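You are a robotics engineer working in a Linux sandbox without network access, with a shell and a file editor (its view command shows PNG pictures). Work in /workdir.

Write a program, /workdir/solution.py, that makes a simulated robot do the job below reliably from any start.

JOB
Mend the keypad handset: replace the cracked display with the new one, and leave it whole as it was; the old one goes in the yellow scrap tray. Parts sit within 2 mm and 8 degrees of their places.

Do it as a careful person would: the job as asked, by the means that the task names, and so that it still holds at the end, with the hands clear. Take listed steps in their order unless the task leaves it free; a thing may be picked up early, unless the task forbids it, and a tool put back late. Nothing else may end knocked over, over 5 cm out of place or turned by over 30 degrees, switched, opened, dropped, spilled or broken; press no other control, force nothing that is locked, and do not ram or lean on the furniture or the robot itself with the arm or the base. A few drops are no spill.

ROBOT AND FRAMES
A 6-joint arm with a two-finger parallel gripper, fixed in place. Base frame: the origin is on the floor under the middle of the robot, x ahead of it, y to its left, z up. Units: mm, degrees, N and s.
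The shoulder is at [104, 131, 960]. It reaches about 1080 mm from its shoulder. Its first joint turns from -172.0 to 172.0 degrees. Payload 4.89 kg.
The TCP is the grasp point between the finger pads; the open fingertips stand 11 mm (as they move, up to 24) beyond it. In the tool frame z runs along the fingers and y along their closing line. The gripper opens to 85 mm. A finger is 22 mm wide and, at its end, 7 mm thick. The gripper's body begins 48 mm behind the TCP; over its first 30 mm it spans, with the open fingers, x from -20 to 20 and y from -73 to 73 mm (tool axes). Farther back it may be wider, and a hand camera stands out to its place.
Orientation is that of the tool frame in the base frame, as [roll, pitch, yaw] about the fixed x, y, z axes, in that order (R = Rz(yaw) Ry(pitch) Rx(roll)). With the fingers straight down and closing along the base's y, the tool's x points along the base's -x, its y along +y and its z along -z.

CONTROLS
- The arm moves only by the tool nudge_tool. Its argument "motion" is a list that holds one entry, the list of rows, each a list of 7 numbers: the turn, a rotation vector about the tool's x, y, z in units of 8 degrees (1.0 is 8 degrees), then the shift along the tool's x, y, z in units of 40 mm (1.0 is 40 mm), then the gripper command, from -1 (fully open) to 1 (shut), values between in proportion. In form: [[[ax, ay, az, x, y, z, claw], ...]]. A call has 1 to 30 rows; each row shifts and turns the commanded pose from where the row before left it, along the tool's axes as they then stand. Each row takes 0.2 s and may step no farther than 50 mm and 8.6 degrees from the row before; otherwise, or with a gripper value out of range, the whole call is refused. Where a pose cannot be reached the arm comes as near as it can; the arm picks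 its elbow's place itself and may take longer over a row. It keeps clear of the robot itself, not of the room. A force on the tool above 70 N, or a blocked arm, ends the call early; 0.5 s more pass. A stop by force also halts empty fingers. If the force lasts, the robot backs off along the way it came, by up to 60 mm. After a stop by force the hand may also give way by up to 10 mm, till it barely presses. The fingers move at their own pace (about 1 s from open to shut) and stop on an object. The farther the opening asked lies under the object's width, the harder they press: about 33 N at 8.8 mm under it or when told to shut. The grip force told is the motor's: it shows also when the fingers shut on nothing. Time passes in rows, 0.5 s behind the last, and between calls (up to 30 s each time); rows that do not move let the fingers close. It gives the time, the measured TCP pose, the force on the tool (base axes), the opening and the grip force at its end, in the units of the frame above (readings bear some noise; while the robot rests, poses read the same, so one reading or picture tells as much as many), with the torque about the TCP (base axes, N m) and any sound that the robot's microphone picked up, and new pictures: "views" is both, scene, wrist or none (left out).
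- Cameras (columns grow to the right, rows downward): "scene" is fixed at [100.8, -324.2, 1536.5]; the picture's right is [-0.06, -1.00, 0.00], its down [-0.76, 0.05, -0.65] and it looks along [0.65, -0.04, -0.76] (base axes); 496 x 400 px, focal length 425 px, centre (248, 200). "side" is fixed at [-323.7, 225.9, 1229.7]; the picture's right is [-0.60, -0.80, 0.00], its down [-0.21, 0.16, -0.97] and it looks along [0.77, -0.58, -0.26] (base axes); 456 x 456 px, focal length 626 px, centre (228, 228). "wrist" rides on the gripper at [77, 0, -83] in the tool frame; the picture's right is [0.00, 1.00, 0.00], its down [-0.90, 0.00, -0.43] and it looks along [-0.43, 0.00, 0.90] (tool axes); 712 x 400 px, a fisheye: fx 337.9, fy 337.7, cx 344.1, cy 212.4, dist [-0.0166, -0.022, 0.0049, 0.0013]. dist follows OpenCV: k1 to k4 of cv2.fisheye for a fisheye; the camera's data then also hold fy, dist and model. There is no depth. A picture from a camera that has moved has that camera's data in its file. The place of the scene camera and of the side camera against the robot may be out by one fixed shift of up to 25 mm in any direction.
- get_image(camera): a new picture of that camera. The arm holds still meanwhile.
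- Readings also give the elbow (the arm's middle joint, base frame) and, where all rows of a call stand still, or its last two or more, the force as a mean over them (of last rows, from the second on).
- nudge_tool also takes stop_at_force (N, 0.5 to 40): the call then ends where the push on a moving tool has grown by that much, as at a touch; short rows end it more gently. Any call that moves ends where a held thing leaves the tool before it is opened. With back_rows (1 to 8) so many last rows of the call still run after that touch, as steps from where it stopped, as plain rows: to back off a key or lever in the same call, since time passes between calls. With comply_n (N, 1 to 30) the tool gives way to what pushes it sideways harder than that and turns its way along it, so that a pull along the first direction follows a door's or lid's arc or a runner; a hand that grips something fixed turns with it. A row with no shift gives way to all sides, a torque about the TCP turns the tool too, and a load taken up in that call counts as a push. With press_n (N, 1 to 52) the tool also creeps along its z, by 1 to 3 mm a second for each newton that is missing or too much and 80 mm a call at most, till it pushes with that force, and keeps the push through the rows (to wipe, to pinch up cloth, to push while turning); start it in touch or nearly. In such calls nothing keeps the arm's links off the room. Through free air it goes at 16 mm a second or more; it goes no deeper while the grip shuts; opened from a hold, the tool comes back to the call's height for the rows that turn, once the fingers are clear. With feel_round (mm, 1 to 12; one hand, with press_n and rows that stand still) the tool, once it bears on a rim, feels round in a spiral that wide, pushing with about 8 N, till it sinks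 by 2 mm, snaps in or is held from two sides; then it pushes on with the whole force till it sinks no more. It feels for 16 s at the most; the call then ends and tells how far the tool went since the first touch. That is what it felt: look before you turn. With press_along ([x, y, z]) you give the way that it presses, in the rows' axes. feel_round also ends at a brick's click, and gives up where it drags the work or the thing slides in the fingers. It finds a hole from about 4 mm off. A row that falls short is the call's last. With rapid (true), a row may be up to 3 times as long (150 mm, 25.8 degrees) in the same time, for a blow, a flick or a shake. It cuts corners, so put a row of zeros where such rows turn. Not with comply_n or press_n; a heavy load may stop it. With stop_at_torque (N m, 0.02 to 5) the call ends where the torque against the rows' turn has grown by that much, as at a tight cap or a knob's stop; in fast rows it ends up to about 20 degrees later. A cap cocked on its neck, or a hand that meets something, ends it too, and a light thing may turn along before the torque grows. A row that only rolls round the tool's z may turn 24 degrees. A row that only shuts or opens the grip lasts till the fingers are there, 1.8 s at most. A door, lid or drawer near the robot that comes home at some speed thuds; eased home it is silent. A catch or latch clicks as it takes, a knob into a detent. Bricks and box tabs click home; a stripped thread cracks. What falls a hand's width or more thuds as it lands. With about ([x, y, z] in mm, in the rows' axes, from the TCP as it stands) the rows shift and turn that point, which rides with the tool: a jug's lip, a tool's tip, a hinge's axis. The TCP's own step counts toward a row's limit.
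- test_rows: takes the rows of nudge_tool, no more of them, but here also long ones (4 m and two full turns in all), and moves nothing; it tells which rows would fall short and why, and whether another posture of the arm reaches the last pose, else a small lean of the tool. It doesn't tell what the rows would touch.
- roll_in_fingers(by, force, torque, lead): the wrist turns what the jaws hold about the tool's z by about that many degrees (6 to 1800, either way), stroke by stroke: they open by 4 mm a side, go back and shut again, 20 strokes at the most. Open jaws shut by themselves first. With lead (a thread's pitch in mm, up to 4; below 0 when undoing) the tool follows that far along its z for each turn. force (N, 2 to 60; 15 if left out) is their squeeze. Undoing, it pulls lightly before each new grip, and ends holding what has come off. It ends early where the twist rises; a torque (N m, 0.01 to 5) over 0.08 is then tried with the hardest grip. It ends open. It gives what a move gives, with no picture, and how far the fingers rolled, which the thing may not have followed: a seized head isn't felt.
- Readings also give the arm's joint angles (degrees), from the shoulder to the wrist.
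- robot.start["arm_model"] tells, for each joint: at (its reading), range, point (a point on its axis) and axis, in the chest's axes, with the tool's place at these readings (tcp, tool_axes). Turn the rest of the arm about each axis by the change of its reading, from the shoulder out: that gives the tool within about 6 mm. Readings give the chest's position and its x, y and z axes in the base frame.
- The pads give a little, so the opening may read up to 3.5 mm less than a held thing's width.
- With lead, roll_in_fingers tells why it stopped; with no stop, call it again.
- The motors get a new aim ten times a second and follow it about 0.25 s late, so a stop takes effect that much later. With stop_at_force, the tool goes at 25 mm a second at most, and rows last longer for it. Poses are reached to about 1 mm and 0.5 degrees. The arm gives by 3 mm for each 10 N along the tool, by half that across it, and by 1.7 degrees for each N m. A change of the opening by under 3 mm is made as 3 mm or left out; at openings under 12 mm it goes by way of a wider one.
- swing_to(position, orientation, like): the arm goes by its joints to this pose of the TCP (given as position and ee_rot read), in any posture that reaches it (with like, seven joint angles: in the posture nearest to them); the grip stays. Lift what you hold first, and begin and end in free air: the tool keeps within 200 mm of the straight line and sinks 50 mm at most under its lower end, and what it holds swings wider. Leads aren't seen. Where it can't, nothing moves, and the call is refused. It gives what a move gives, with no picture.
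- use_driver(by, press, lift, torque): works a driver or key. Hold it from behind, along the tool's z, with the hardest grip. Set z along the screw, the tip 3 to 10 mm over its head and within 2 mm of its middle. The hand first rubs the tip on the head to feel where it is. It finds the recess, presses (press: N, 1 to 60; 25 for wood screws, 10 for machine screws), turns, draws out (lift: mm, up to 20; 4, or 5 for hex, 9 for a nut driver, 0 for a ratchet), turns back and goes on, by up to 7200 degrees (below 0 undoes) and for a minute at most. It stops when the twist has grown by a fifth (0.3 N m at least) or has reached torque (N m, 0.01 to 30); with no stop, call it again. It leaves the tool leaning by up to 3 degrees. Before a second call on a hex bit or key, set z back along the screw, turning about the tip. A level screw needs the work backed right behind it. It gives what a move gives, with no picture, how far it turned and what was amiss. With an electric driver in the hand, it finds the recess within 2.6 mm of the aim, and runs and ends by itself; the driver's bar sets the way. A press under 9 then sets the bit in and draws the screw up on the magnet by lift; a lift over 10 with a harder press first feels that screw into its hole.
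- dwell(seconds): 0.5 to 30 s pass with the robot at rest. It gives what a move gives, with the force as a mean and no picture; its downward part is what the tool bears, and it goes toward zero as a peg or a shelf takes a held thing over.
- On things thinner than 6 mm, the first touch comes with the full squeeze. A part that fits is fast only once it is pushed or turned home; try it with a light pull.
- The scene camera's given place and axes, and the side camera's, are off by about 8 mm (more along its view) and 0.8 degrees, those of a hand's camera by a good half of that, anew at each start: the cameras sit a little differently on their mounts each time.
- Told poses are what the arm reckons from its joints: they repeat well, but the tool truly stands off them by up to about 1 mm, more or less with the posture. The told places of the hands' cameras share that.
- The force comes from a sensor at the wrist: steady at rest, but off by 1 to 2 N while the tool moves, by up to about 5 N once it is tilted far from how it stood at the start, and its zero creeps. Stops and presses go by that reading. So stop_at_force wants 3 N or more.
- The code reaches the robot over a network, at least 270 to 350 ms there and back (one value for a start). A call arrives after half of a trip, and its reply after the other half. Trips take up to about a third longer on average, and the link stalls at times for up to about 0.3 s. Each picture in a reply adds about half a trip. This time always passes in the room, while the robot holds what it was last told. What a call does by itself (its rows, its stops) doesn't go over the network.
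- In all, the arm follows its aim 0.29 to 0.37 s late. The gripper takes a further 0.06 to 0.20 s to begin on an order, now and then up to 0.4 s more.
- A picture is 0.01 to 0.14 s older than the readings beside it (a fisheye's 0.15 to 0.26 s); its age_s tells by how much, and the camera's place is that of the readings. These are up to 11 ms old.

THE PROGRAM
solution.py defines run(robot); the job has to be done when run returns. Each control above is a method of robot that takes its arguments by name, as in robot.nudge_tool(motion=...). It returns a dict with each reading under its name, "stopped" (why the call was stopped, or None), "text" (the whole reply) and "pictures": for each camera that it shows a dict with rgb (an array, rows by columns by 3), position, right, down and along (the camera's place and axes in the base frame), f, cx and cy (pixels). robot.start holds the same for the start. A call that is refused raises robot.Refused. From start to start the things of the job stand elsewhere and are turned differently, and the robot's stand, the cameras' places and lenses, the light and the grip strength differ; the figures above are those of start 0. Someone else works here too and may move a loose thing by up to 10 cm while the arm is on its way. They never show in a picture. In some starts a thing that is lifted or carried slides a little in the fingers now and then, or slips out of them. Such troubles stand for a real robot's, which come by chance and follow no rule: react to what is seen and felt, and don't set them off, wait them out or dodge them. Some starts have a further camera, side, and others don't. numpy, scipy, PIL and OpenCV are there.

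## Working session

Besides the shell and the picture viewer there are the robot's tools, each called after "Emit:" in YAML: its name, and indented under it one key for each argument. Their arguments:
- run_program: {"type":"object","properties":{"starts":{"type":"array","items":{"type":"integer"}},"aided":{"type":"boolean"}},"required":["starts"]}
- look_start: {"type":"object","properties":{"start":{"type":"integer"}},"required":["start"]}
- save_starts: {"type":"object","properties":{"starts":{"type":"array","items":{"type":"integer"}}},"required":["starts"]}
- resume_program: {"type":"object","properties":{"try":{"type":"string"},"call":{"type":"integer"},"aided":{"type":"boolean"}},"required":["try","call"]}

Start 0 reads:
time_s: 0.0
position: [568.8, -31.2, 1059.9]
ee_rot: [-180.0, 0.0, -180.0]
contact_force: [0.0, 0.0, 0.0]
wrist_torque: [0.0, 0.0, 0.0]
finger_gap: 85.1
grasp_force: 0.1
joint angles: [-18.8, 1.2, 0.0, 101.0, 102.2, 90.0, -18.8]
elbow: [71.1, 3.9, 1385.0]
chest position: [0.0, 0.1, 960.1]
chest axes: [[1.0, 0.0, 0.0], [0.0, 1.0, 0.0], [0.0, 0.0, 1.0]]
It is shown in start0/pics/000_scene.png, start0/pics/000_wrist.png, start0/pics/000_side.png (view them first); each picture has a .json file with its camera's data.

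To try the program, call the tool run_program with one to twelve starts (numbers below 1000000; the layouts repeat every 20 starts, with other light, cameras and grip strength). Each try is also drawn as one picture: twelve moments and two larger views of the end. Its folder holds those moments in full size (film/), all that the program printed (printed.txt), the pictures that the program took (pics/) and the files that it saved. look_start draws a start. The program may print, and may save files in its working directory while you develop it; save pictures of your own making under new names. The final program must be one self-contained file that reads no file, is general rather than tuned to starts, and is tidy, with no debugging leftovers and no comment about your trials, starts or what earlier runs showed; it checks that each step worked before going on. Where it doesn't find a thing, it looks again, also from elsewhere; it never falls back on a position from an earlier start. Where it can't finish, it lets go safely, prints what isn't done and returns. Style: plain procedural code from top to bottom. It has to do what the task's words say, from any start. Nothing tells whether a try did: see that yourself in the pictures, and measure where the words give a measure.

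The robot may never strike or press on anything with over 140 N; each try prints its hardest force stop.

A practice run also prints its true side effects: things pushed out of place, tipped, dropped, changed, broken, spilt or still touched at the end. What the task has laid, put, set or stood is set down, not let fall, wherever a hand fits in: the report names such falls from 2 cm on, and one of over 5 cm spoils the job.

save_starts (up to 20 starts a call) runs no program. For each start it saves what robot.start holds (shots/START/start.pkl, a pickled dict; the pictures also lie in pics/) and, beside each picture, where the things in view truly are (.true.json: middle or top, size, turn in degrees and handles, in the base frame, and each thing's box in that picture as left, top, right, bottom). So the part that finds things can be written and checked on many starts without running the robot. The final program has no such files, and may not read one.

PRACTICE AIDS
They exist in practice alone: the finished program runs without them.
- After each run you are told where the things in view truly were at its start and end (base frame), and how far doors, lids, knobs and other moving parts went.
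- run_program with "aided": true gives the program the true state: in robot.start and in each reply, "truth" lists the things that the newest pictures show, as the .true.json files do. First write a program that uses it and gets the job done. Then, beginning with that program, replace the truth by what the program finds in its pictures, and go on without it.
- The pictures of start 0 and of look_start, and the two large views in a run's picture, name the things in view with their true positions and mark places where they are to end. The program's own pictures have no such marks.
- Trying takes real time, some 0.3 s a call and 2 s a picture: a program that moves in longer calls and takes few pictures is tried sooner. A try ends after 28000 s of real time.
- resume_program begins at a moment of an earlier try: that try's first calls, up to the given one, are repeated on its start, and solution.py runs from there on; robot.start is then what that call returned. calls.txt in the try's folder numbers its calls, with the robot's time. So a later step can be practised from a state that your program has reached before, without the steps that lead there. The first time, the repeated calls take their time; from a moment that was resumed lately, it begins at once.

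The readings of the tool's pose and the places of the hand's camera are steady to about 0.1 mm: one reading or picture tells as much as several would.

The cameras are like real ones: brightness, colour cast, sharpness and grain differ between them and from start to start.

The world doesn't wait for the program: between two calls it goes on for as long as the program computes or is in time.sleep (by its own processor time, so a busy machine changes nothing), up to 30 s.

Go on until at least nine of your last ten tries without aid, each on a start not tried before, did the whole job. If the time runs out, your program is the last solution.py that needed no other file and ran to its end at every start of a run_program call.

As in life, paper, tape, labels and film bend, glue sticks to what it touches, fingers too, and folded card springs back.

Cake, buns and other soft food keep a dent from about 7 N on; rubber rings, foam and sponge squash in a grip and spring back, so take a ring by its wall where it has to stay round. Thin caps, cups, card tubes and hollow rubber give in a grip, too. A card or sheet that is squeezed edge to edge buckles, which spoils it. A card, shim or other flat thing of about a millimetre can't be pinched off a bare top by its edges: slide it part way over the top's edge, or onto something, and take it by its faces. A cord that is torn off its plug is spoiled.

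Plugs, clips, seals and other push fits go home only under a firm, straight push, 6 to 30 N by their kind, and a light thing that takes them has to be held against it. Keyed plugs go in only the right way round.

```bash
cd /workdir; ls -laR . | head -50; cat start0/pics/*.json; nproc; free -g; python3 -c "import cv2, scipy, numpy; print(cv2.__version__, scipy.__version__, numpy.__version__)"
```

```text
.:
total 16
drwxr-xr-x  4 agent agent 4096 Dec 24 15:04 .
drwxr-xr-x 22 root  root  4096 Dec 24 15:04 ..
drwxr-xr-x  2 agent agent 4096 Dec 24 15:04 pics
drwxr-xr-x  3 agent agent 4096 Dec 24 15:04 start0

./pics:
total 8
drwxr-xr-x 2 agent agent 4096 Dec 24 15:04 .
drwxr-xr-x 4 agent agent 4096 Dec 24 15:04 ..

./start0:
total 12
drwxr-xr-x 3 agent agent 4096 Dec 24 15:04 .
drwxr-xr-x 4 agent agent 4096 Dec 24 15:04 ..
drwxr-xr-x 2 agent agent 4096 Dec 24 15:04 pics

./start0/pics:
total 1096
drwxr-xr-x 2 agent agent   4096 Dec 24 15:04 .
drwxr-xr-x 3 agent agent   4096 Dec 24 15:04 ..
-rw-r--r-- 1 agent agent    197 Jan  1  1970 000_scene.json
-rw-r--r-- 1 agent agent 306451 Jan  1  1970 000_scene.png
-rw-r--r-- 1 agent agent    198 Jan  1  1970 000_side.json
-rw-r--r-- 1 agent agent 362935 Jan  1  1970 000_side.png
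-rw-r--r-- 1 agent agent    269 Jan  1  1970 000_wrist.json
-rw-r--r-- 1 agent agent 427711 Jan  1  1970 000_wrist.png
{"position": [100.8, -324.2, 1536.5], "right": [-0.0618, -0.9981, 0.0], "down": [-0.7581, 0.047, -0.6504], "along": [0.6492, -0.0402, -0.7596], "f": 425.4, "cx": 248.0, "cy": 200.0, "age_s": 0.035}{"position": [-323.7, 225.9, 1229.7], "right": [-0.6029, -0.7978, 0.0], "down": [-0.2081, 0.1573, -0.9654], "along": [0.7702, -0.5821, -0.2608], "f": 626.4, "cx": 228.0, "cy": 228.0, "age_s": 0.015}{"position": [492.0, -31.4, 1143.3], "right": [0.0013, 1.0, -0.0018], "down": [0.9033, -0.0004, 0.429], "along": [0.429, -0.0022, -0.9033], "f": 337.9, "cx": 344.1, "cy": 212.4, "fy": 337.7, "dist": [-0.0166, -0.022, 0.0049, 0.0013], "model": "fisheye", "age_s": 0.191}2
               total        used        free      shared  buff/cache   available
Mem:               3           0           3           0           0           3
Swap:              0           0           0
4.12.0 1.16.1 2.3.5
```

View /workdir/start0/pics/000_scene.png

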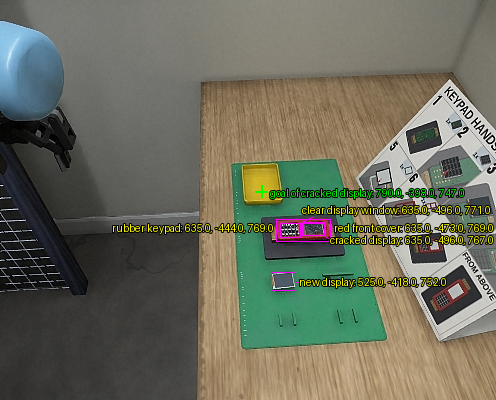

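View /workdir/start0/pics/000_wrist.png

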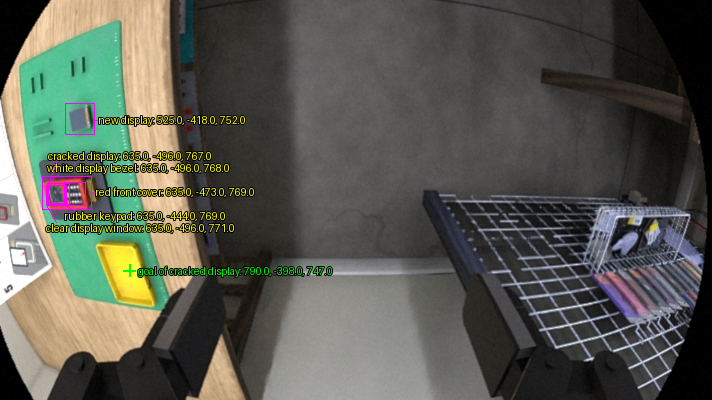

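View /workdir/start0/pics/000_side.png

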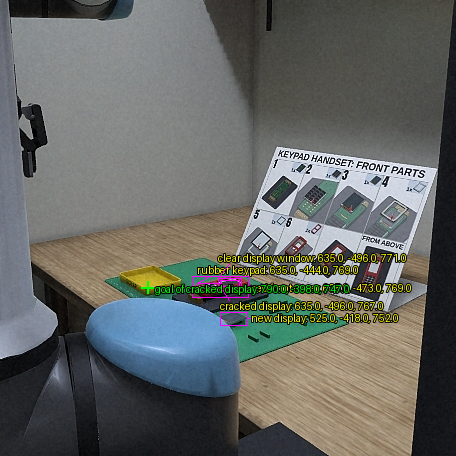

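Emit:
save_starts:
  starts: [0,1,2,3,4,5,6,7,8,9,10,11,12,13,14,15,16,17,18,19]

```text
shots/0: start.pkl, pics/000_scene.true.json, pics/000_wrist.true.json, pics/000_side.true.json
shots/1: start.pkl, pics/000_scene.true.json, pics/000_wrist.true.json, pics/000_side.true.json
shots/2: start.pkl, pics/000_scene.true.json, pics/000_wrist.true.json, pics/000_side.true.json
shots/3: start.pkl, pics/000_scene.true.json, pics/000_wrist.true.json, pics/000_side.true.json
shots/4: start.pkl, pics/000_scene.true.json, pics/000_wrist.true.json, pics/000_side.true.json
shots/5: start.pkl, pics/000_scene.true.json, pics/000_wrist.true.json, pics/000_side.true.json
shots/6: start.pkl, pics/000_scene.true.json, pics/000_wrist.true.json, pics/000_side.true.json
shots/7: start.pkl, pics/000_scene.true.json, pics/000_wrist.true.json, pics/000_side.true.json
shots/8: start.pkl, pics/000_scene.true.json, pics/000_wrist.true.json, pics/000_side.true.json
shots/9: start.pkl, pics/000_scene.true.json, pics/000_wrist.true.json, pics/000_side.true.json
shots/10: start.pkl, pics/000_scene.true.json, pics/000_wrist.true.json, pics/000_side.true.json
shots/11: start.pkl, pics/000_scene.true.json, pics/000_wrist.true.json, pics/000_side.true.json
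shots/12: start.pkl, pics/000_scene.true.json, pics/000_wrist.true.json, pics/000_side.true.json
shots/13: start.pkl, pics/000_scene.true.json, pics/000_wrist.true.json, pics/000_side.true.json
shots/14: start.pkl, pics/000_scene.true.json, pics/000_wrist.true.json, pics/000_side.true.json
shots/15: start.pkl, pics/000_scene.true.json, pics/000_wrist.true.json, pics/000_side.true.json
shots/16: start.pkl, pics/000_scene.true.json, pics/000_wrist.true.json, pics/000_side.true.json
shots/17: start.pkl, pics/000_scene.true.json, pics/000_wrist.true.json, pics/000_side.true.json
shots/18: start.pkl, pics/000_scene.true.json, pics/000_wrist.true.json, pics/000_side.true.json
shots/19: start.pkl, pics/000_scene.true.json, pics/000_wrist.true.json, pics/000_side.true.json
```

```bash
cd /workdir; ls -R shots/0; cat shots/0/pics/000_scene.true.json; echo; python3 -c "
import pickle
s=pickle.load(open('shots/0/start.pkl','rb'))
for k,v in s.items():
    if k=='pictures':
        for c,p in v.items(): print(c,{a:(b if a!='rgb' else b.shape) for a,b in p.items()})
    else: print(k,v)
"
```

```text
shots/0:
pics
start.pkl

shots/0/pics:
000_scene.json
000_scene.png
000_scene.true.json
000_side.json
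000_side.png
000_side.true.json
000_wrist.json
000_wrist.png
000_wrist.true.json
{"time_s": 0.0, "things": [{"name": "rubber keypad", "centre": [635.0, -444.0, 769.0], "size": [38.0, 40.0, 9.0], "yaw": 180.0, "tilt": 0, "foot_top_z": [765.0, 774.0], "box": [280, 223, 300, 237]}, {"name": "new display", "centre": [525.0, -418.0, 752.0], "size": [34.0, 44.0, 4.0], "yaw": -177.0, "tilt": 0, "foot_top_z": [750.0, 754.0], "box": [271, 272, 295, 290]}, {"name": "white display bezel", "centre": [635.0, -496.0, 768.0], "size": [41.0, 51.0, 6.0], "yaw": 180.0, "tilt": 0, "foot_top_z": [765.0, 771.0]}, {"name": "clear display window", "centre": [635.0, -496.0, 771.0], "size": [39.0, 49.0, 2.0], "yaw": 180.0, "tilt": 0, "foot_top_z": [770.0, 772.0], "box": [302, 222, 325, 235]}, {"name": "red front cover", "centre": [635.0, -473.0, 769.0], "size": [48.0, 112.0, 9.0], "yaw": 180.0, "tilt": 0, "foot_top_z": [765.0, 774.0], "box": [276, 219, 330, 241]}, {"name": "cracked display", "centre": [635.0, -496.0, 767.0], "size": [34.0, 44.0, 4.0], "yaw": 180.0, "tilt": 0, "foot_top_z": [765.0, 769.0], "box": [303, 223, 324, 235]}, {"name": "scrap", "top": [790.0, -398.0, 747.0], "size": [114.0, 84.0], "yaw": 180.0}]}
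stopped None
text time_s: 0.0
position: [568.8, -31.2, 1059.9]
ee_rot: [-180.0, 0.0, -180.0]
contact_force: [0.0, 0.0, 0.0]
wrist_torque: [0.0, 0.0, 0.0]
finger_gap: 85.1
grasp_force: 0.1
joint angles: [-18.8, 1.2, 0.0, 101.0, 102.2, 90.0, -18.8]
elbow: [71.1, 3.9, 1385.0]
chest position: [0.0, 0.1, 960.1]
chest axes: [[1.0, 0.0, 0.0], [0.0, 1.0, 0.0], [0.0, 0.0, 1.0]]
time_s 0.0
position [568.8, -31.2, 1059.9]
ee_rot [-180.0, 0.0, -180.0]
contact_force [0.0, 0.0, 0.0]
wrist_torque [0.0, 0.0, 0.0]
finger_gap 85.1
grasp_force 0.1
joint angles [-18.8, 1.2, 0.0, 101.0, 102.2, 90.0, -18.8]
elbow [71.1, 3.9, 1385.0]
chest position [0.0, 0.1, 960.1]
chest axes [[1.0, 0.0, 0.0], [0.0, 1.0, 0.0], [0.0, 0.0, 1.0]]
scene {'position': array([ 100.8, -324.2, 1536.5]), 'right': array([-0.0618, -0.9981,  0.    ]), 'down': array([-0.7581,  0.047 , -0.6504]), 'along': array([ 0.6492, -0.0402, -0.7596]), 'f': 425.4, 'cx': 248.0, 'cy': 200.0, 'age_s': 0.035, 'rgb': (400, 496, 3)}
wrist {'position': array([ 492. ,  -31.4, 1143.3]), 'right': array([ 0.0013,  1.    , -0.0018]), 'down': array([ 9.033e-01, -4.000e-04,  4.290e-01]), 'along': array([ 0.429 , -0.0022, -0.9033]), 'f': 337.9, 'cx': 344.1, 'cy': 212.4, 'fy': 337.7, 'dist': array([-0.0166, -0.022 ,  0.0049,  0.0013]), 'model': 'fisheye', 'age_s': 0.191, 'rgb': (400, 712, 3)}
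side {'position': array([-323.7,  225.9, 1229.7]), 'right': array([-0.6029, -0.7978,  0.    ]), 'down': array([-0.2081,  0.1573, -0.9654]), 'along': array([ 0.7702, -0.5821, -0.2608]), 'f': 626.4, 'cx': 228.0, 'cy': 228.0, 'age_s': 0.015, 'rgb': (456, 456, 3)}
arm_model {'at': [-18.76, 1.19, 0.0, 101.01, 102.17, 90.01, -18.76], 'range': [[-170.0, 170.0], [-95.0, 112.0], [0.0, 0.0], [2.0, 164.0], [-66.0, 273.0], [-170.0, 170.0], [-175.0, 175.0]], 'point': [[60.0, 0.0, 0.0], [104.4, 130.7, 0.0], [104.4, 130.7, 0.0], [70.6, 3.8, 424.9], [433.4, -119.4, 342.1], [474.3, 0.8, 342.1], [568.9, -31.3, 242.0]], 'axis': [[0.0, 0.0, 1.0], [0.3216, 0.9469, 0.0], [0.0, 0.0, 0.0], [0.3216, 0.9469, 0.0], [-0.3216, -0.9469, 0.0], [-0.9469, 0.3216, 0.0006], [-0.0006, 0.0001, -1.0]], 'slides': [False, False, False, False, False, False, False], 'tcp': [568.8, -31.3, 100.0], 'tool_axes': [[-1.0, 0.0, 0.0006], [0.0, 1.0, 0.0001], [-0.0006, 0.0001, -1.0]]}
```

```bash
cd /workdir; python3 -c "
import pickle,json,glob
for i in range(20):
    s=pickle.load(open(f'shots/{i}/start.pkl','rb'))
    print(i,s['position'],s['ee_rot'],s['joint angles'],s['chest position'],s['chest axes'][0],list(s['pictures']), s['pictures']['scene']['position'])
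    seen={}
    for f in glob.glob(f'shots/{i}/pics/*.true.json'):
        for t in json.load(open(f))['things']: seen[t['name']]=t
    for n,t in sorted(seen.items()): print('    ',n,t.get('centre',t.get('top')),t['size'],t['yaw'])
"
python3 -c "
import cv2,numpy as np
ims=[cv2.imread(f'/workdir/shots/{i}/pics/000_scene.png') for i in range(20)]
print([i.shape for i in ims])
ims=[cv2.resize(i,(496,400)) for i in ims]
for k in range(2):
  g=np.vstack([np.hstack(ims[k*12+r*4:k*12+r*4+4]) for r in range(3 if k==0 else 2)])
  cv2.imwrite(f'/workdir/pics/scenes{k}.png',g)
"
```

```text
0 [568.8, -31.2, 1059.9] [-180.0, 0.0, -180.0] [-18.8, 1.2, 0.0, 101.0, 102.2, 90.0, -18.8] [0.0, 0.1, 960.1] [1.0, 0.0, 0.0] ['scene', 'wrist', 'side'] [ 100.8 -324.2 1536.5]
     clear display window [635.0, -496.0, 771.0] [39.0, 49.0, 2.0] 180.0
     cracked display [635.0, -496.0, 767.0] [34.0, 44.0, 4.0] 180.0
     new display [525.0, -418.0, 752.0] [34.0, 44.0, 4.0] -177.0
     red front cover [635.0, -473.0, 769.0] [48.0, 112.0, 9.0] 180.0
     rubber keypad [635.0, -444.0, 769.0] [38.0, 40.0, 9.0] 180.0
     scrap [790.0, -398.0, 747.0] [114.0, 84.0] 180.0
     white display bezel [635.0, -496.0, 768.0] [41.0, 51.0, 6.0] 180.0
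1 [556.9, 66.4, 991.3] [179.9, -0.1, -180.0] [-7.9, 2.9, 0.0, 109.7, 112.5, 89.9, -8.0] [-0.1, 0.1, 960.0] [1.0, 0.0, 0.0] ['scene', 'wrist', 'side'] [  73.9  -74.3 1431.1]
     clear display window [635.0, -496.0, 771.0] [39.0, 49.0, 2.0] 180.0
     cracked display [635.0, -496.0, 767.0] [34.0, 44.0, 4.0] 180.0
     new display [525.0, -418.0, 752.0] [34.0, 44.0, 4.0] -177.0
     red front cover [635.0, -473.0, 769.0] [48.0, 112.0, 9.0] 180.0
     rubber keypad [635.0, -444.0, 769.0] [38.0, 40.0, 9.0] 180.0
     scrap [790.0, -398.0, 747.0] [114.0, 84.0] 180.0
     white display bezel [635.0, -496.0, 768.0] [41.0, 51.0, 6.0] 180.0
2 [517.0, -148.1, 1056.8] [-180.0, 0.0, 180.0] [-34.1, -2.9, 0.0, 105.5, 102.7, 90.0, -34.2] [0.0, -0.0, 960.2] [1.0, 0.0, 0.0] ['scene', 'wrist', 'side'] [-180.5   -8.5 1504.6]
     clear display window [685.0, -596.0, 771.0] [39.0, 49.0, 2.0] 180.0
     cracked display [685.0, -596.0, 767.0] [34.0, 44.0, 4.0] 180.0
     new display [575.0, -518.0, 752.0] [34.0, 44.0, 4.0] -177.0
     red front cover [685.0, -573.0, 769.0] [48.0, 112.0, 9.0] 180.0
     rubber keypad [685.0, -544.0, 769.0] [38.0, 40.0, 9.0] 180.0
     scrap [840.0, -498.0, 747.0] [114.0, 84.0] 180.0
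     white display bezel [685.0, -596.0, 768.0] [41.0, 51.0, 6.0] 180.0
3 [69.4, -615.2, 1085.0] [180.0, 0.1, 180.0] [-101.7, 15.1, 0.0, 81.2, 96.2, 89.9, -101.7] [-0.1, -0.0, 959.9] [1.0, 0.0, 0.0] ['scene', 'wrist', 'side'] [ 919.8 -207.2 1602.5]
     blue phone [-138.0, -651.0, 807.0] [68.0, 150.0, 10.0] -180.0
     charging chart [-255.0, -850.0, 925.0] [420.0, 130.0, 371.0] 180.0
     clear display window [585.0, -496.0, 771.0] [39.0, 49.0, 2.0] 180.0
     cracked display [585.0, -496.0, 767.0] [34.0, 44.0, 4.0] 180.0
     new display [475.0, -418.0, 752.0] [34.0, 44.0, 4.0] -177.0
     red front cover [585.0, -473.0, 769.0] [48.0, 112.0, 9.0] 180.0
     red phone [-60.0, -651.0, 807.0] [68.0, 150.0, 10.0] 180.0
     rubber keypad [585.0, -444.0, 769.0] [38.0, 40.0, 9.0] 180.0
     scrap [740.0, -398.0, 747.0] [114.0, 84.0] 180.0
     white display bezel [585.0, -496.0, 768.0] [41.0, 51.0, 6.0] 180.0
     yellow phone [-216.0, -651.0, 807.0] [68.0, 150.0, 10.0] 180.0
4 [411.8, -213.9, 996.7] [-179.9, 0.0, 180.0] [-50.3, -10.5, 0.0, 121.3, 110.8, 90.0, -50.3] [-0.0, 0.2, 960.0] [1.0, 0.0, 0.0] ['scene', 'wrist', 'side'] [   2.  -267.4 1315.9]
     clear display window [635.0, -596.0, 771.0] [39.0, 49.0, 2.0] 180.0
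     cracked display [635.0, -596.0, 767.0] [34.0, 44.0, 4.0] 180.0
     new display [525.0, -518.0, 752.0] [34.0, 44.0, 4.0] -177.0
     red front cover [635.0, -573.0, 769.0] [48.0, 112.0, 9.0] 180.0
     rubber keypad [635.0, -544.0, 769.0] [38.0, 40.0, 9.0] 180.0
     scrap [790.0, -498.0, 747.0] [114.0, 84.0] 180.0
     white display bezel [635.0, -596.0, 768.0] [41.0, 51.0, 6.0] 180.0
5 [96.0, -436.2, 1045.2] [-179.8, 0.0, 180.0] [-103.1, -8.8, 0.0, 112.5, 103.9, 90.0, -103.2] [-0.1, 0.1, 960.0] [1.0, 0.0, 0.0] ['scene', 'wrist', 'side'] [ 943.  -173.8 1549.2]
     blue phone [-88.0, -701.0, 807.0] [68.0, 150.0, 10.0] -180.0
     clear display window [635.0, -546.0, 771.0] [39.0, 49.0, 2.0] 180.0
     cracked display [635.0, -546.0, 767.0] [34.0, 44.0, 4.0] 180.0
     new display [525.0, -468.0, 752.0] [34.0, 44.0, 4.0] -177.0
     red front cover [635.0, -523.0, 769.0] [48.0, 112.0, 9.0] 180.0
     red phone [-10.0, -701.0, 807.0] [68.0, 150.0, 10.0] 180.0
     rubber keypad [635.0, -494.0, 769.0] [38.0, 40.0, 9.0] 180.0
     scrap [790.0, -448.0, 747.0] [114.0, 84.0] 180.0
     white display bezel [635.0, -546.0, 768.0] [41.0, 51.0, 6.0] 180.0
     yellow phone [-166.0, -701.0, 807.0] [68.0, 150.0, 10.0] 180.0
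6 [499.9, -285.9, 999.2] [-180.0, 0.0, 180.0] [-47.8, 5.6, 0.0, 105.5, 111.2, 90.0, -47.8] [0.1, 0.2, 959.9] [1.0, 0.0, 0.0] ['scene', 'wrist', 'side'] [  58.2  -53.1 1279.4]
     clamped keypad handset [535.0, -523.0, 755.0] [110.0, 170.0, 24.0] 180.0
     clear display window [535.0, -546.0, 771.0] [39.0, 49.0, 2.0] 180.0
     cracked display [535.0, -546.0, 767.0] [34.0, 44.0, 4.0] 180.0
     green parts mat [535.0, -513.0, 745.0] [480.0, 270.0, 10.0] 180.0
     new display [425.0, -468.0, 752.0] [34.0, 44.0, 4.0] -177.0
     red front cover [535.0, -523.0, 769.0] [48.0, 112.0, 9.0] 180.0
     rubber keypad [535.0, -494.0, 769.0] [38.0, 40.0, 9.0] 180.0
     scrap [690.0, -448.0, 747.0] [114.0, 84.0] 180.0
     white display bezel [535.0, -546.0, 768.0] [41.0, 51.0, 6.0] 180.0
     yellow scrap tray [690.0, -448.0, 752.0] [120.0, 90.0, 18.0] 180.0
7 [494.8, -154.0, 1086.1] [-180.0, 0.0, -180.0] [-36.4, -6.3, 0.0, 104.3, 98.0, 90.0, -36.4] [-0.3, -0.0, 960.0] [1.0, 0.0, 0.0] ['scene', 'wrist', 'side'] [ 982.1 -157.3 1545.3]
     clear display window [585.0, -496.0, 771.0] [39.0, 49.0, 2.0] 180.0
     cracked display [585.0, -496.0, 767.0] [34.0, 44.0, 4.0] 180.0
     new display [475.0, -418.0, 752.0] [34.0, 44.0, 4.0] -177.0
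     red front cover [585.0, -473.0, 769.0] [48.0, 112.0, 9.0] 180.0
     rubber keypad [585.0, -444.0, 769.0] [38.0, 40.0, 9.0] 180.0
     scrap [740.0, -398.0, 747.0] [114.0, 84.0] 180.0
     white display bezel [585.0, -496.0, 768.0] [41.0, 51.0, 6.0] 180.0
8 [98.7, -579.6, 1038.0] [180.0, 0.0, -180.0] [-99.5, 11.6, 0.0, 92.7, 104.2, 90.0, -99.5] [0.0, -0.1, 960.1] [1.0, 0.0, 0.0] ['scene', 'wrist', 'side'] [ 947.7 -139.5 1436. ]
     blue phone [-138.0, -751.0, 807.0] [68.0, 150.0, 10.0] -180.0
     clear display window [585.0, -596.0, 771.0] [39.0, 49.0, 2.0] 180.0
     cracked display [585.0, -596.0, 767.0] [34.0, 44.0, 4.0] 180.0
     new display [475.0, -518.0, 752.0] [34.0, 44.0, 4.0] -177.0
     red front cover [585.0, -573.0, 769.0] [48.0, 112.0, 9.0] 180.0
     red phone [-60.0, -751.0, 807.0] [68.0, 150.0, 10.0] 180.0
     rubber keypad [585.0, -544.0, 769.0] [38.0, 40.0, 9.0] 180.0
     scrap [740.0, -498.0, 747.0] [114.0, 84.0] 180.0
     yellow phone [-216.0, -751.0, 807.0] [68.0, 150.0, 10.0] 180.0
9 [618.8, -98.4, 1063.7] [179.9, -0.1, 180.0] [-23.7, 9.1, 0.0, 91.8, 100.7, 89.9, -23.7] [-0.0, 0.1, 959.9] [1.0, 0.0, 0.0] ['scene', 'wrist', 'side'] [ 978.8 -178.7 1564.2]
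     clear display window [535.0, -496.0, 771.0] [39.0, 49.0, 2.0] 180.0
     cracked display [535.0, -496.0, 767.0] [34.0, 44.0, 4.0] 180.0
     new display [425.0, -418.0, 752.0] [34.0, 44.0, 4.0] -177.0
     red front cover [535.0, -473.0, 769.0] [48.0, 112.0, 9.0] 180.0
     rubber keypad [535.0, -444.0, 769.0] [38.0, 40.0, 9.0] 180.0
     scrap [690.0, -398.0, 747.0] [114.0, 84.0] 180.0
     white display bezel [535.0, -496.0, 768.0] [41.0, 51.0, 6.0] 180.0
     yellow scrap tray [690.0, -398.0, 752.0] [120.0, 90.0, 18.0] 180.0
10 [621.3, -114.9, 1023.3] [180.0, 0.0, 180.0] [-25.1, 11.0, 0.0, 95.5, 106.5, 90.0, -25.1] [-0.0, -0.0, 959.9] [1.0, 0.0, 0.0] ['scene', 'wrist', 'side'] [ -81.2 -144.9 1740.5]
     clear display window [585.0, -496.0, 771.0] [39.0, 49.0, 2.0] 180.0
     cracked display [585.0, -496.0, 767.0] [34.0, 44.0, 4.0] 180.0
     new display [475.0, -418.0, 752.0] [34.0, 44.0, 4.0] -177.0
     red front cover [585.0, -473.0, 769.0] [48.0, 112.0, 9.0] 180.0
     rubber keypad [585.0, -444.0, 769.0] [38.0, 40.0, 9.0] 180.0
     scrap [740.0, -398.0, 747.0] [114.0, 84.0] 180.0
     white display bezel [585.0, -496.0, 768.0] [41.0, 51.0, 6.0] 180.0
     yellow scrap tray [740.0, -398.0, 752.0] [120.0, 90.0, 18.0] 180.0
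11 [178.8, -503.8, 1019.9] [-180.0, 0.0, 180.0] [-91.7, 3.7, 0.0, 104.4, 108.1, 90.0, -91.7] [0.0, 0.0, 960.0] [1.0, 0.0, 0.0] ['scene', 'wrist', 'side'] [ 863.  -286.4 1518.4]
     clamped keypad handset [485.0, -573.0, 755.0] [110.0, 170.0, 24.0] 180.0
     clear display window [485.0, -596.0, 771.0] [39.0, 49.0, 2.0] 180.0
     cracked display [485.0, -596.0, 767.0] [34.0, 44.0, 4.0] 180.0
     green parts mat [485.0, -563.0, 745.0] [480.0, 270.0, 10.0] 180.0
     keypad handset leaflet [400.0, -847.0, 873.0] [420.0, 193.0, 265.0] 176.0
     new display [375.0, -518.0, 752.0] [34.0, 44.0, 4.0] -177.0
     red front cover [485.0, -573.0, 769.0] [48.0, 112.0, 9.0] 180.0
     rubber keypad [485.0, -544.0, 769.0] [38.0, 40.0, 9.0] 180.0
     scrap [640.0, -498.0, 747.0] [114.0, 84.0] 180.0
     white display bezel [485.0, -596.0, 768.0] [41.0, 51.0, 6.0] 180.0
12 [591.5, -51.2, 1077.8] [-180.0, 0.1, -179.9] [-20.1, 4.0, 0.0, 95.4, 99.5, 89.9, -20.1] [0.0, 0.0, 960.1] [1.0, 0.0, 0.0] ['scene', 'wrist', 'side'] [  78.3 -122.7 1419.9]
     clear display window [635.0, -546.0, 771.0] [39.0, 49.0, 2.0] 180.0
     cracked display [635.0, -546.0, 767.0] [34.0, 44.0, 4.0] 180.0
     new display [525.0, -468.0, 752.0] [34.0, 44.0, 4.0] -177.0
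     red front cover [635.0, -523.0, 769.0] [48.0, 112.0, 9.0] 180.0
     rubber keypad [635.0, -494.0, 769.0] [38.0, 40.0, 9.0] 180.0
     scrap [790.0, -448.0, 747.0] [114.0, 84.0] 180.0
     white display bezel [635.0, -546.0, 768.0] [41.0, 51.0, 6.0] 180.0
13 [540.6, -7.8, 1013.6] [-180.0, 0.0, 180.0] [-17.1, -1.2, 0.0, 110.4, 109.3, 90.0, -17.2] [0.1, 0.1, 960.1] [1.0, 0.0, 0.0] ['scene', 'wrist', 'side'] [1049.6   70.8 1533. ]
     clear display window [635.0, -546.0, 771.0] [39.0, 49.0, 2.0] 180.0
     cracked display [635.0, -546.0, 767.0] [34.0, 44.0, 4.0] 180.0
     new display [525.0, -468.0, 752.0] [34.0, 44.0, 4.0] -177.0
     red front cover [635.0, -523.0, 769.0] [48.0, 112.0, 9.0] 180.0
     rubber keypad [635.0, -494.0, 769.0] [38.0, 40.0, 9.0] 180.0
     scrap [790.0, -448.0, 747.0] [114.0, 84.0] 180.0
     white display bezel [635.0, -546.0, 768.0] [41.0, 51.0, 6.0] 180.0
14 [349.6, -326.7, 987.4] [-179.9, 0.1, -180.0] [-66.4, -6.2, 0.0, 119.2, 113.1, 90.0, -66.4] [0.1, -0.0, 960.1] [1.0, 0.0, 0.0] ['scene', 'wrist', 'side'] [1100.4  171.5 1764.3]
     clamped keypad handset [635.0, -473.0, 755.0] [110.0, 170.0, 24.0] 180.0
     clear display window [635.0, -496.0, 771.0] [39.0, 49.0, 2.0] 180.0
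     cracked display [635.0, -496.0, 767.0] [34.0, 44.0, 4.0] 180.0
     green parts mat [635.0, -463.0, 745.0] [480.0, 270.0, 10.0] 180.0
     new display [525.0, -418.0, 752.0] [34.0, 44.0, 4.0] -177.0
     red front cover [635.0, -473.0, 769.0] [48.0, 112.0, 9.0] 180.0
     rubber keypad [635.0, -444.0, 769.0] [38.0, 40.0, 9.0] 180.0
     scrap [790.0, -398.0, 747.0] [114.0, 84.0] 180.0
     white display bezel [635.0, -496.0, 768.0] [41.0, 51.0, 6.0] 180.0
15 [77.4, -477.8, 1044.5] [-179.9, 0.1, 179.7] [-104.3, -2.8, 0.0, 107.3, 104.5, 89.9, -104.0] [-0.0, -0.0, 960.0] [1.0, 0.0, 0.0] ['scene', 'wrist', 'side'] [ 924.   197.4 1886.3]
     blue phone [-88.0, -651.0, 807.0] [68.0, 150.0, 10.0] -180.0
     clear display window [635.0, -496.0, 771.0] [39.0, 49.0, 2.0] 180.0
     cracked display [635.0, -496.0, 767.0] [34.0, 44.0, 4.0] 180.0
     new display [525.0, -418.0, 752.0] [34.0, 44.0, 4.0] -177.0
     red front cover [635.0, -473.0, 769.0] [48.0, 112.0, 9.0] 180.0
     red phone [-10.0, -651.0, 807.0] [68.0, 150.0, 10.0] 180.0
     rubber keypad [635.0, -444.0, 769.0] [38.0, 40.0, 9.0] 180.0
     scrap [790.0, -398.0, 747.0] [114.0, 84.0] 180.0
     white display bezel [635.0, -496.0, 768.0] [41.0, 51.0, 6.0] 180.0
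     white phone [-244.0, -651.0, 807.0] [68.0, 150.0, 10.0] -180.0
     yellow phone [-166.0, -651.0, 807.0] [68.0, 150.0, 10.0] 180.0
16 [145.4, -491.4, 1029.3] [180.0, 0.0, 180.0] [-95.7, 0.7, 0.0, 106.1, 106.8, 90.0, -95.7] [-0.1, -0.0, 959.9] [1.0, 0.0, 0.0] ['scene', 'wrist', 'side'] [ 959.1   47.7 1323.7]
     blue phone [-138.0, -651.0, 807.0] [68.0, 150.0, 10.0] -180.0
     clear display window [585.0, -496.0, 771.0] [39.0, 49.0, 2.0] 180.0
     cracked display [585.0, -496.0, 767.0] [34.0, 44.0, 4.0] 180.0
     new display [475.0, -418.0, 752.0] [34.0, 44.0, 4.0] -177.0
     red front cover [585.0, -473.0, 769.0] [48.0, 112.0, 9.0] 180.0
     red phone [-60.0, -651.0, 807.0] [68.0, 150.0, 10.0] 180.0
     rubber keypad [585.0, -444.0, 769.0] [38.0, 40.0, 9.0] 180.0
     scrap [740.0, -398.0, 747.0] [114.0, 84.0] 180.0
     white display bezel [585.0, -496.0, 768.0] [41.0, 51.0, 6.0] 180.0
17 [388.0, -513.9, 1000.9] [180.0, 0.0, -180.0] [-70.1, 16.8, 0.0, 91.6, 108.4, 90.0, -70.1] [0.0, 0.1, 960.2] [1.0, 0.0, 0.0] ['scene', 'wrist', 'side'] [ 902.3  -29.5 1444.6]
     clamped keypad handset [635.0, -523.0, 755.0] [110.0, 170.0, 24.0] 180.0
     clear display window [635.0, -546.0, 771.0] [39.0, 49.0, 2.0] 180.0
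     cracked display [635.0, -546.0, 767.0] [34.0, 44.0, 4.0] 180.0
     green parts mat [635.0, -513.0, 745.0] [480.0, 270.0, 10.0] 180.0
     new display [525.0, -468.0, 752.0] [34.0, 44.0, 4.0] -177.0
     red front cover [635.0, -523.0, 769.0] [48.0, 112.0, 9.0] 180.0
     rubber keypad [635.0, -494.0, 769.0] [38.0, 40.0, 9.0] 180.0
     scrap [790.0, -448.0, 747.0] [114.0, 84.0] 180.0
     white display bezel [635.0, -546.0, 768.0] [41.0, 51.0, 6.0] 180.0
18 [272.6, -388.9, 987.9] [180.0, 0.0, -180.0] [-79.0, -5.2, 0.0, 118.2, 113.0, 90.0, -78.9] [0.0, -0.1, 959.9] [1.0, 0.0, 0.0] ['scene', 'wrist', 'side'] [1108.8 -180.1 1418.6]
     clear display window [635.0, -546.0, 771.0] [39.0, 49.0, 2.0] 180.0
     cracked display [635.0, -546.0, 767.0] [34.0, 44.0, 4.0] 180.0
     new display [525.0, -468.0, 752.0] [34.0, 44.0, 4.0] -177.0
     red front cover [635.0, -523.0, 769.0] [48.0, 112.0, 9.0] 180.0
     rubber keypad [635.0, -494.0, 769.0] [38.0, 40.0, 9.0] 180.0
     scrap [790.0, -448.0, 747.0] [114.0, 84.0] 180.0
     white display bezel [635.0, -546.0, 768.0] [41.0, 51.0, 6.0] 180.0
19 [524.9, -147.8, 1063.4] [180.0, 0.0, 180.0] [-33.5, -2.0, 0.0, 103.6, 101.6, 90.0, -33.6] [0.1, 0.0, 960.1] [1.0, 0.0, 0.0] ['scene', 'wrist', 'side'] [  33.6 -116.9 1417.4]
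     clear display window [585.0, -496.0, 771.0] [39.0, 49.0, 2.0] 180.0
     cracked display [585.0, -496.0, 767.0] [34.0, 44.0, 4.0] 180.0
     new display [475.0, -418.0, 752.0] [34.0, 44.0, 4.0] -177.0
     red front cover [585.0, -473.0, 769.0] [48.0, 112.0, 9.0] 180.0
     rubber keypad [585.0, -444.0, 769.0] [38.0, 40.0, 9.0] 180.0
     scrap [740.0, -398.0, 747.0] [114.0, 84.0] 180.0
     white display bezel [585.0, -496.0, 768.0] [41.0, 51.0, 6.0] 180.0
[(400, 496, 3), (400, 496, 3), (400, 496, 3), (400, 496, 3), (400, 496, 3), (400, 496, 3), (400, 496, 3), (400, 496, 3), (400, 496, 3), (400, 496, 3), (400, 496, 3), (400, 496, 3), (400, 496, 3), (400, 496, 3), (400, 496, 3), (400, 496, 3), (400, 496, 3), (400, 496, 3), (400, 496, 3), (400, 496, 3)]
```

View /workdir/pics/scenes0.png

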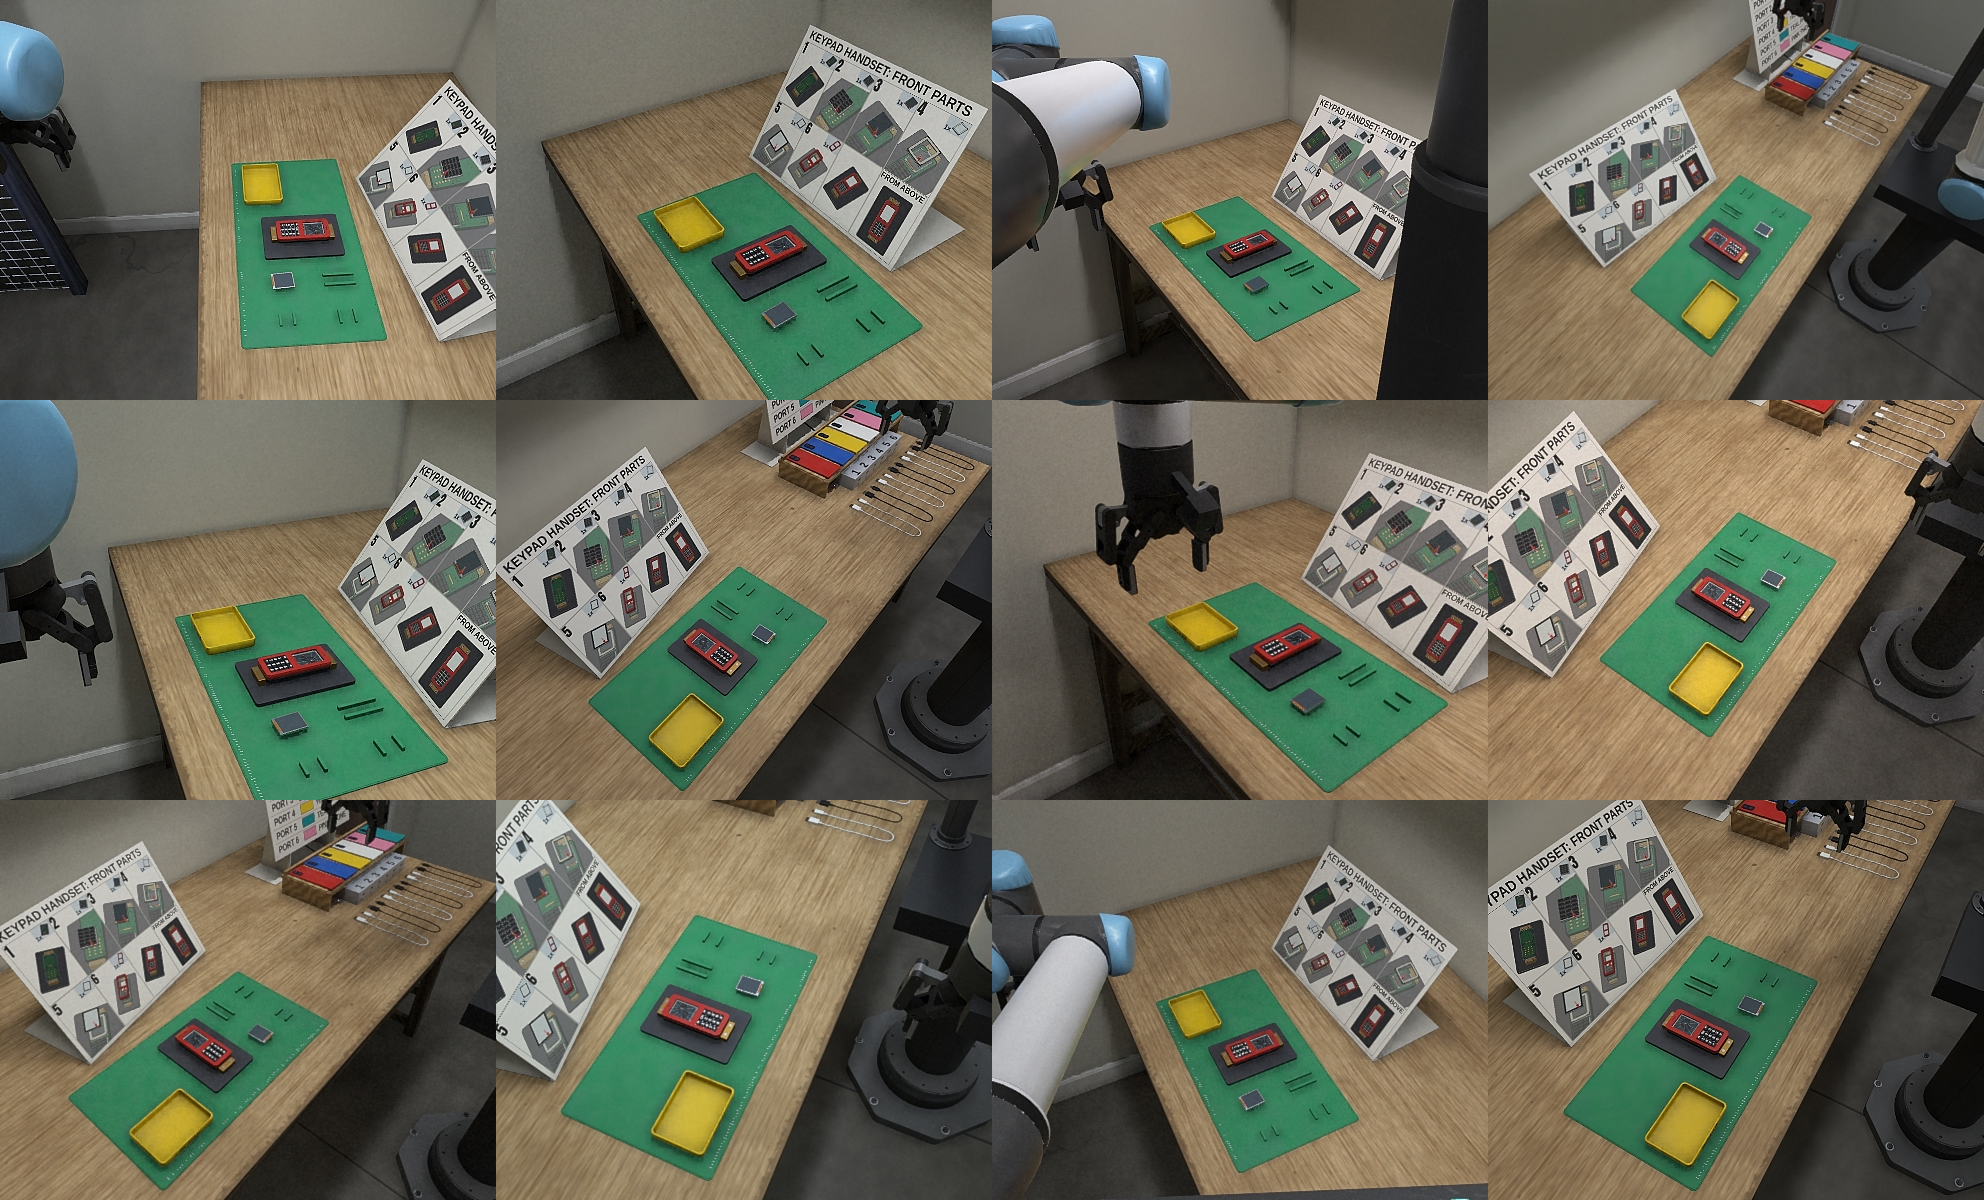

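View /workdir/pics/scenes1.png

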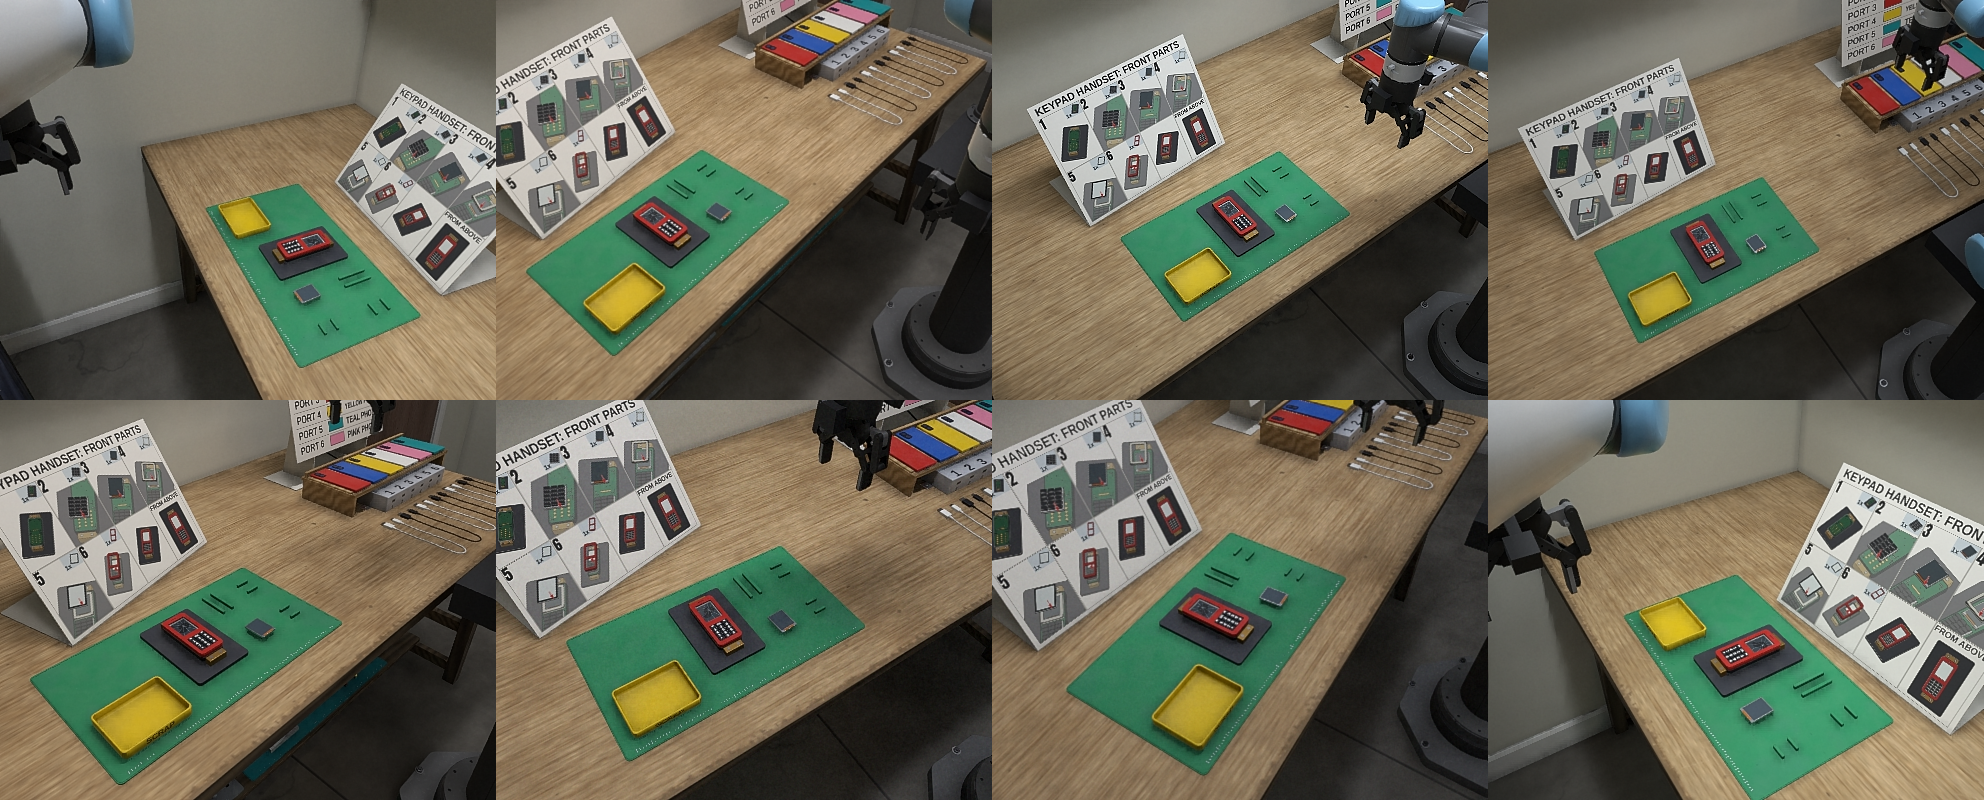

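```bash
mkdir -p /workdir/dev; cd /workdir; cat > dev/base.py <<'EOF'
import numpy as np, cv2, pickle
from scipy.spatial.transform import Rotation as Rot

def pose(r):
    return np.array(r['position'],float), Rot.from_euler('xyz', r['ee_rot'], degrees=True).as_matrix()

def down(yaw, pitch=0.0, roll=0.0):
    return (Rot.from_euler('xyz',[180,0,yaw],degrees=True)*Rot.from_euler('y',pitch,degrees=True)*Rot.from_euler('x',roll,degrees=True)).as_matrix()

def claw(gap): return float(np.clip(1-2*gap/85.0,-1,1))

def rows_to(p0,R0,p1,R1,g,step=40,turn=7.5):
    rv=Rot.from_matrix(R0.T@R1).as_rotvec(degrees=True)
    n=int(max(1,np.ceil(np.linalg.norm(p1-p0)/step),np.ceil(np.linalg.norm(rv)/turn)))
    rows=[];R=R0
    for i in range(n):
        d=R.T@(p1-p0)/n
        rows.append([*(rv/n/8),*(d/40),g])
        R=R@Rot.from_rotvec(rv/n,degrees=True).as_matrix()
    return [[float(v) for v in r] for r in rows]

class A:
    def __init__(s,robot):
        s.robot=robot; s.r=robot.start; s.g=-1.0; s.log=[]
    def call(s,rows,**k):
        s.r=s.robot.nudge_tool(motion=[rows],**k)
        r=s.r
        print('t',r['time_s'],'p',r['position'],'rot',r['ee_rot'],'F',r['contact_force'],'T',r['wrist_torque'],'gap',r['finger_gap'],r['grasp_force'],'stop',r['stopped'], {k:v for k,v in r.items() if 'sound' in k or 'hear' in k})
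        return r
    def go(s,p,R,step=40,gap=None,**k):
        if gap is not None: s.g=claw(gap)
        p0,R0=pose(s.r)
        rows=rows_to(p0,R0,np.array(p,float),R,s.g,step)
        while len(rows)>30:
            s.call(rows[:30]); rows=rows[30:]
        return s.call(rows,**k)
    def grip(s,gap,**k):
        s.g=claw(gap)
        return s.call([[0,0,0,0,0,0,s.g]],**k)
    def shot(s,name,cam='wrist'):
        r=s.robot.get_image(camera=cam)
        pic=r['pictures'][cam]
        d={k:v for k,v in r.items() if k!='pictures'}
        if 'position' not in d: d.update({k:v for k,v in s.r.items() if k not in d and k!='pictures'})
        d['pic']=pic
        pickle.dump(d,open(name+'.pkl','wb'))
        cv2.imwrite(name+'.png',pic['rgb'][:,:,::-1])
        return d
EOF
cat > dev/e1.py <<'EOF'
def run(robot):
    a=A(robot)
    a.go([600,-400,1000],down(90))
    print(a.r['text'])
    d=a.shot('v0'); print(d['text'])
    a.go([550,-600,960],down(90,-25)); a.shot('leaf0')
    a.go([640,-640,960],down(90,-25)); a.shot('leaf1')
    a.go([460,-640,960],down(90,-25)); a.shot('leaf2')
    a.go([635,-473,860],down(90)); a.shot('h0')
    a.go([635,-473,810],down(90)); a.shot('h1')
    a.go([635,-473,810],down(180)); a.shot('h2')
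    a.go([525,-418,800],down(180)); a.shot('n0')
    a.go([525,-418,800],down(90)); a.shot('n1')
    a.go([470,-500,830],down(90)); a.shot('r0')
    a.go([790,-398,850],down(90)); a.shot('t0')
EOF
cat dev/base.py dev/e1.py > solution.py
```

```text
(no output)
```

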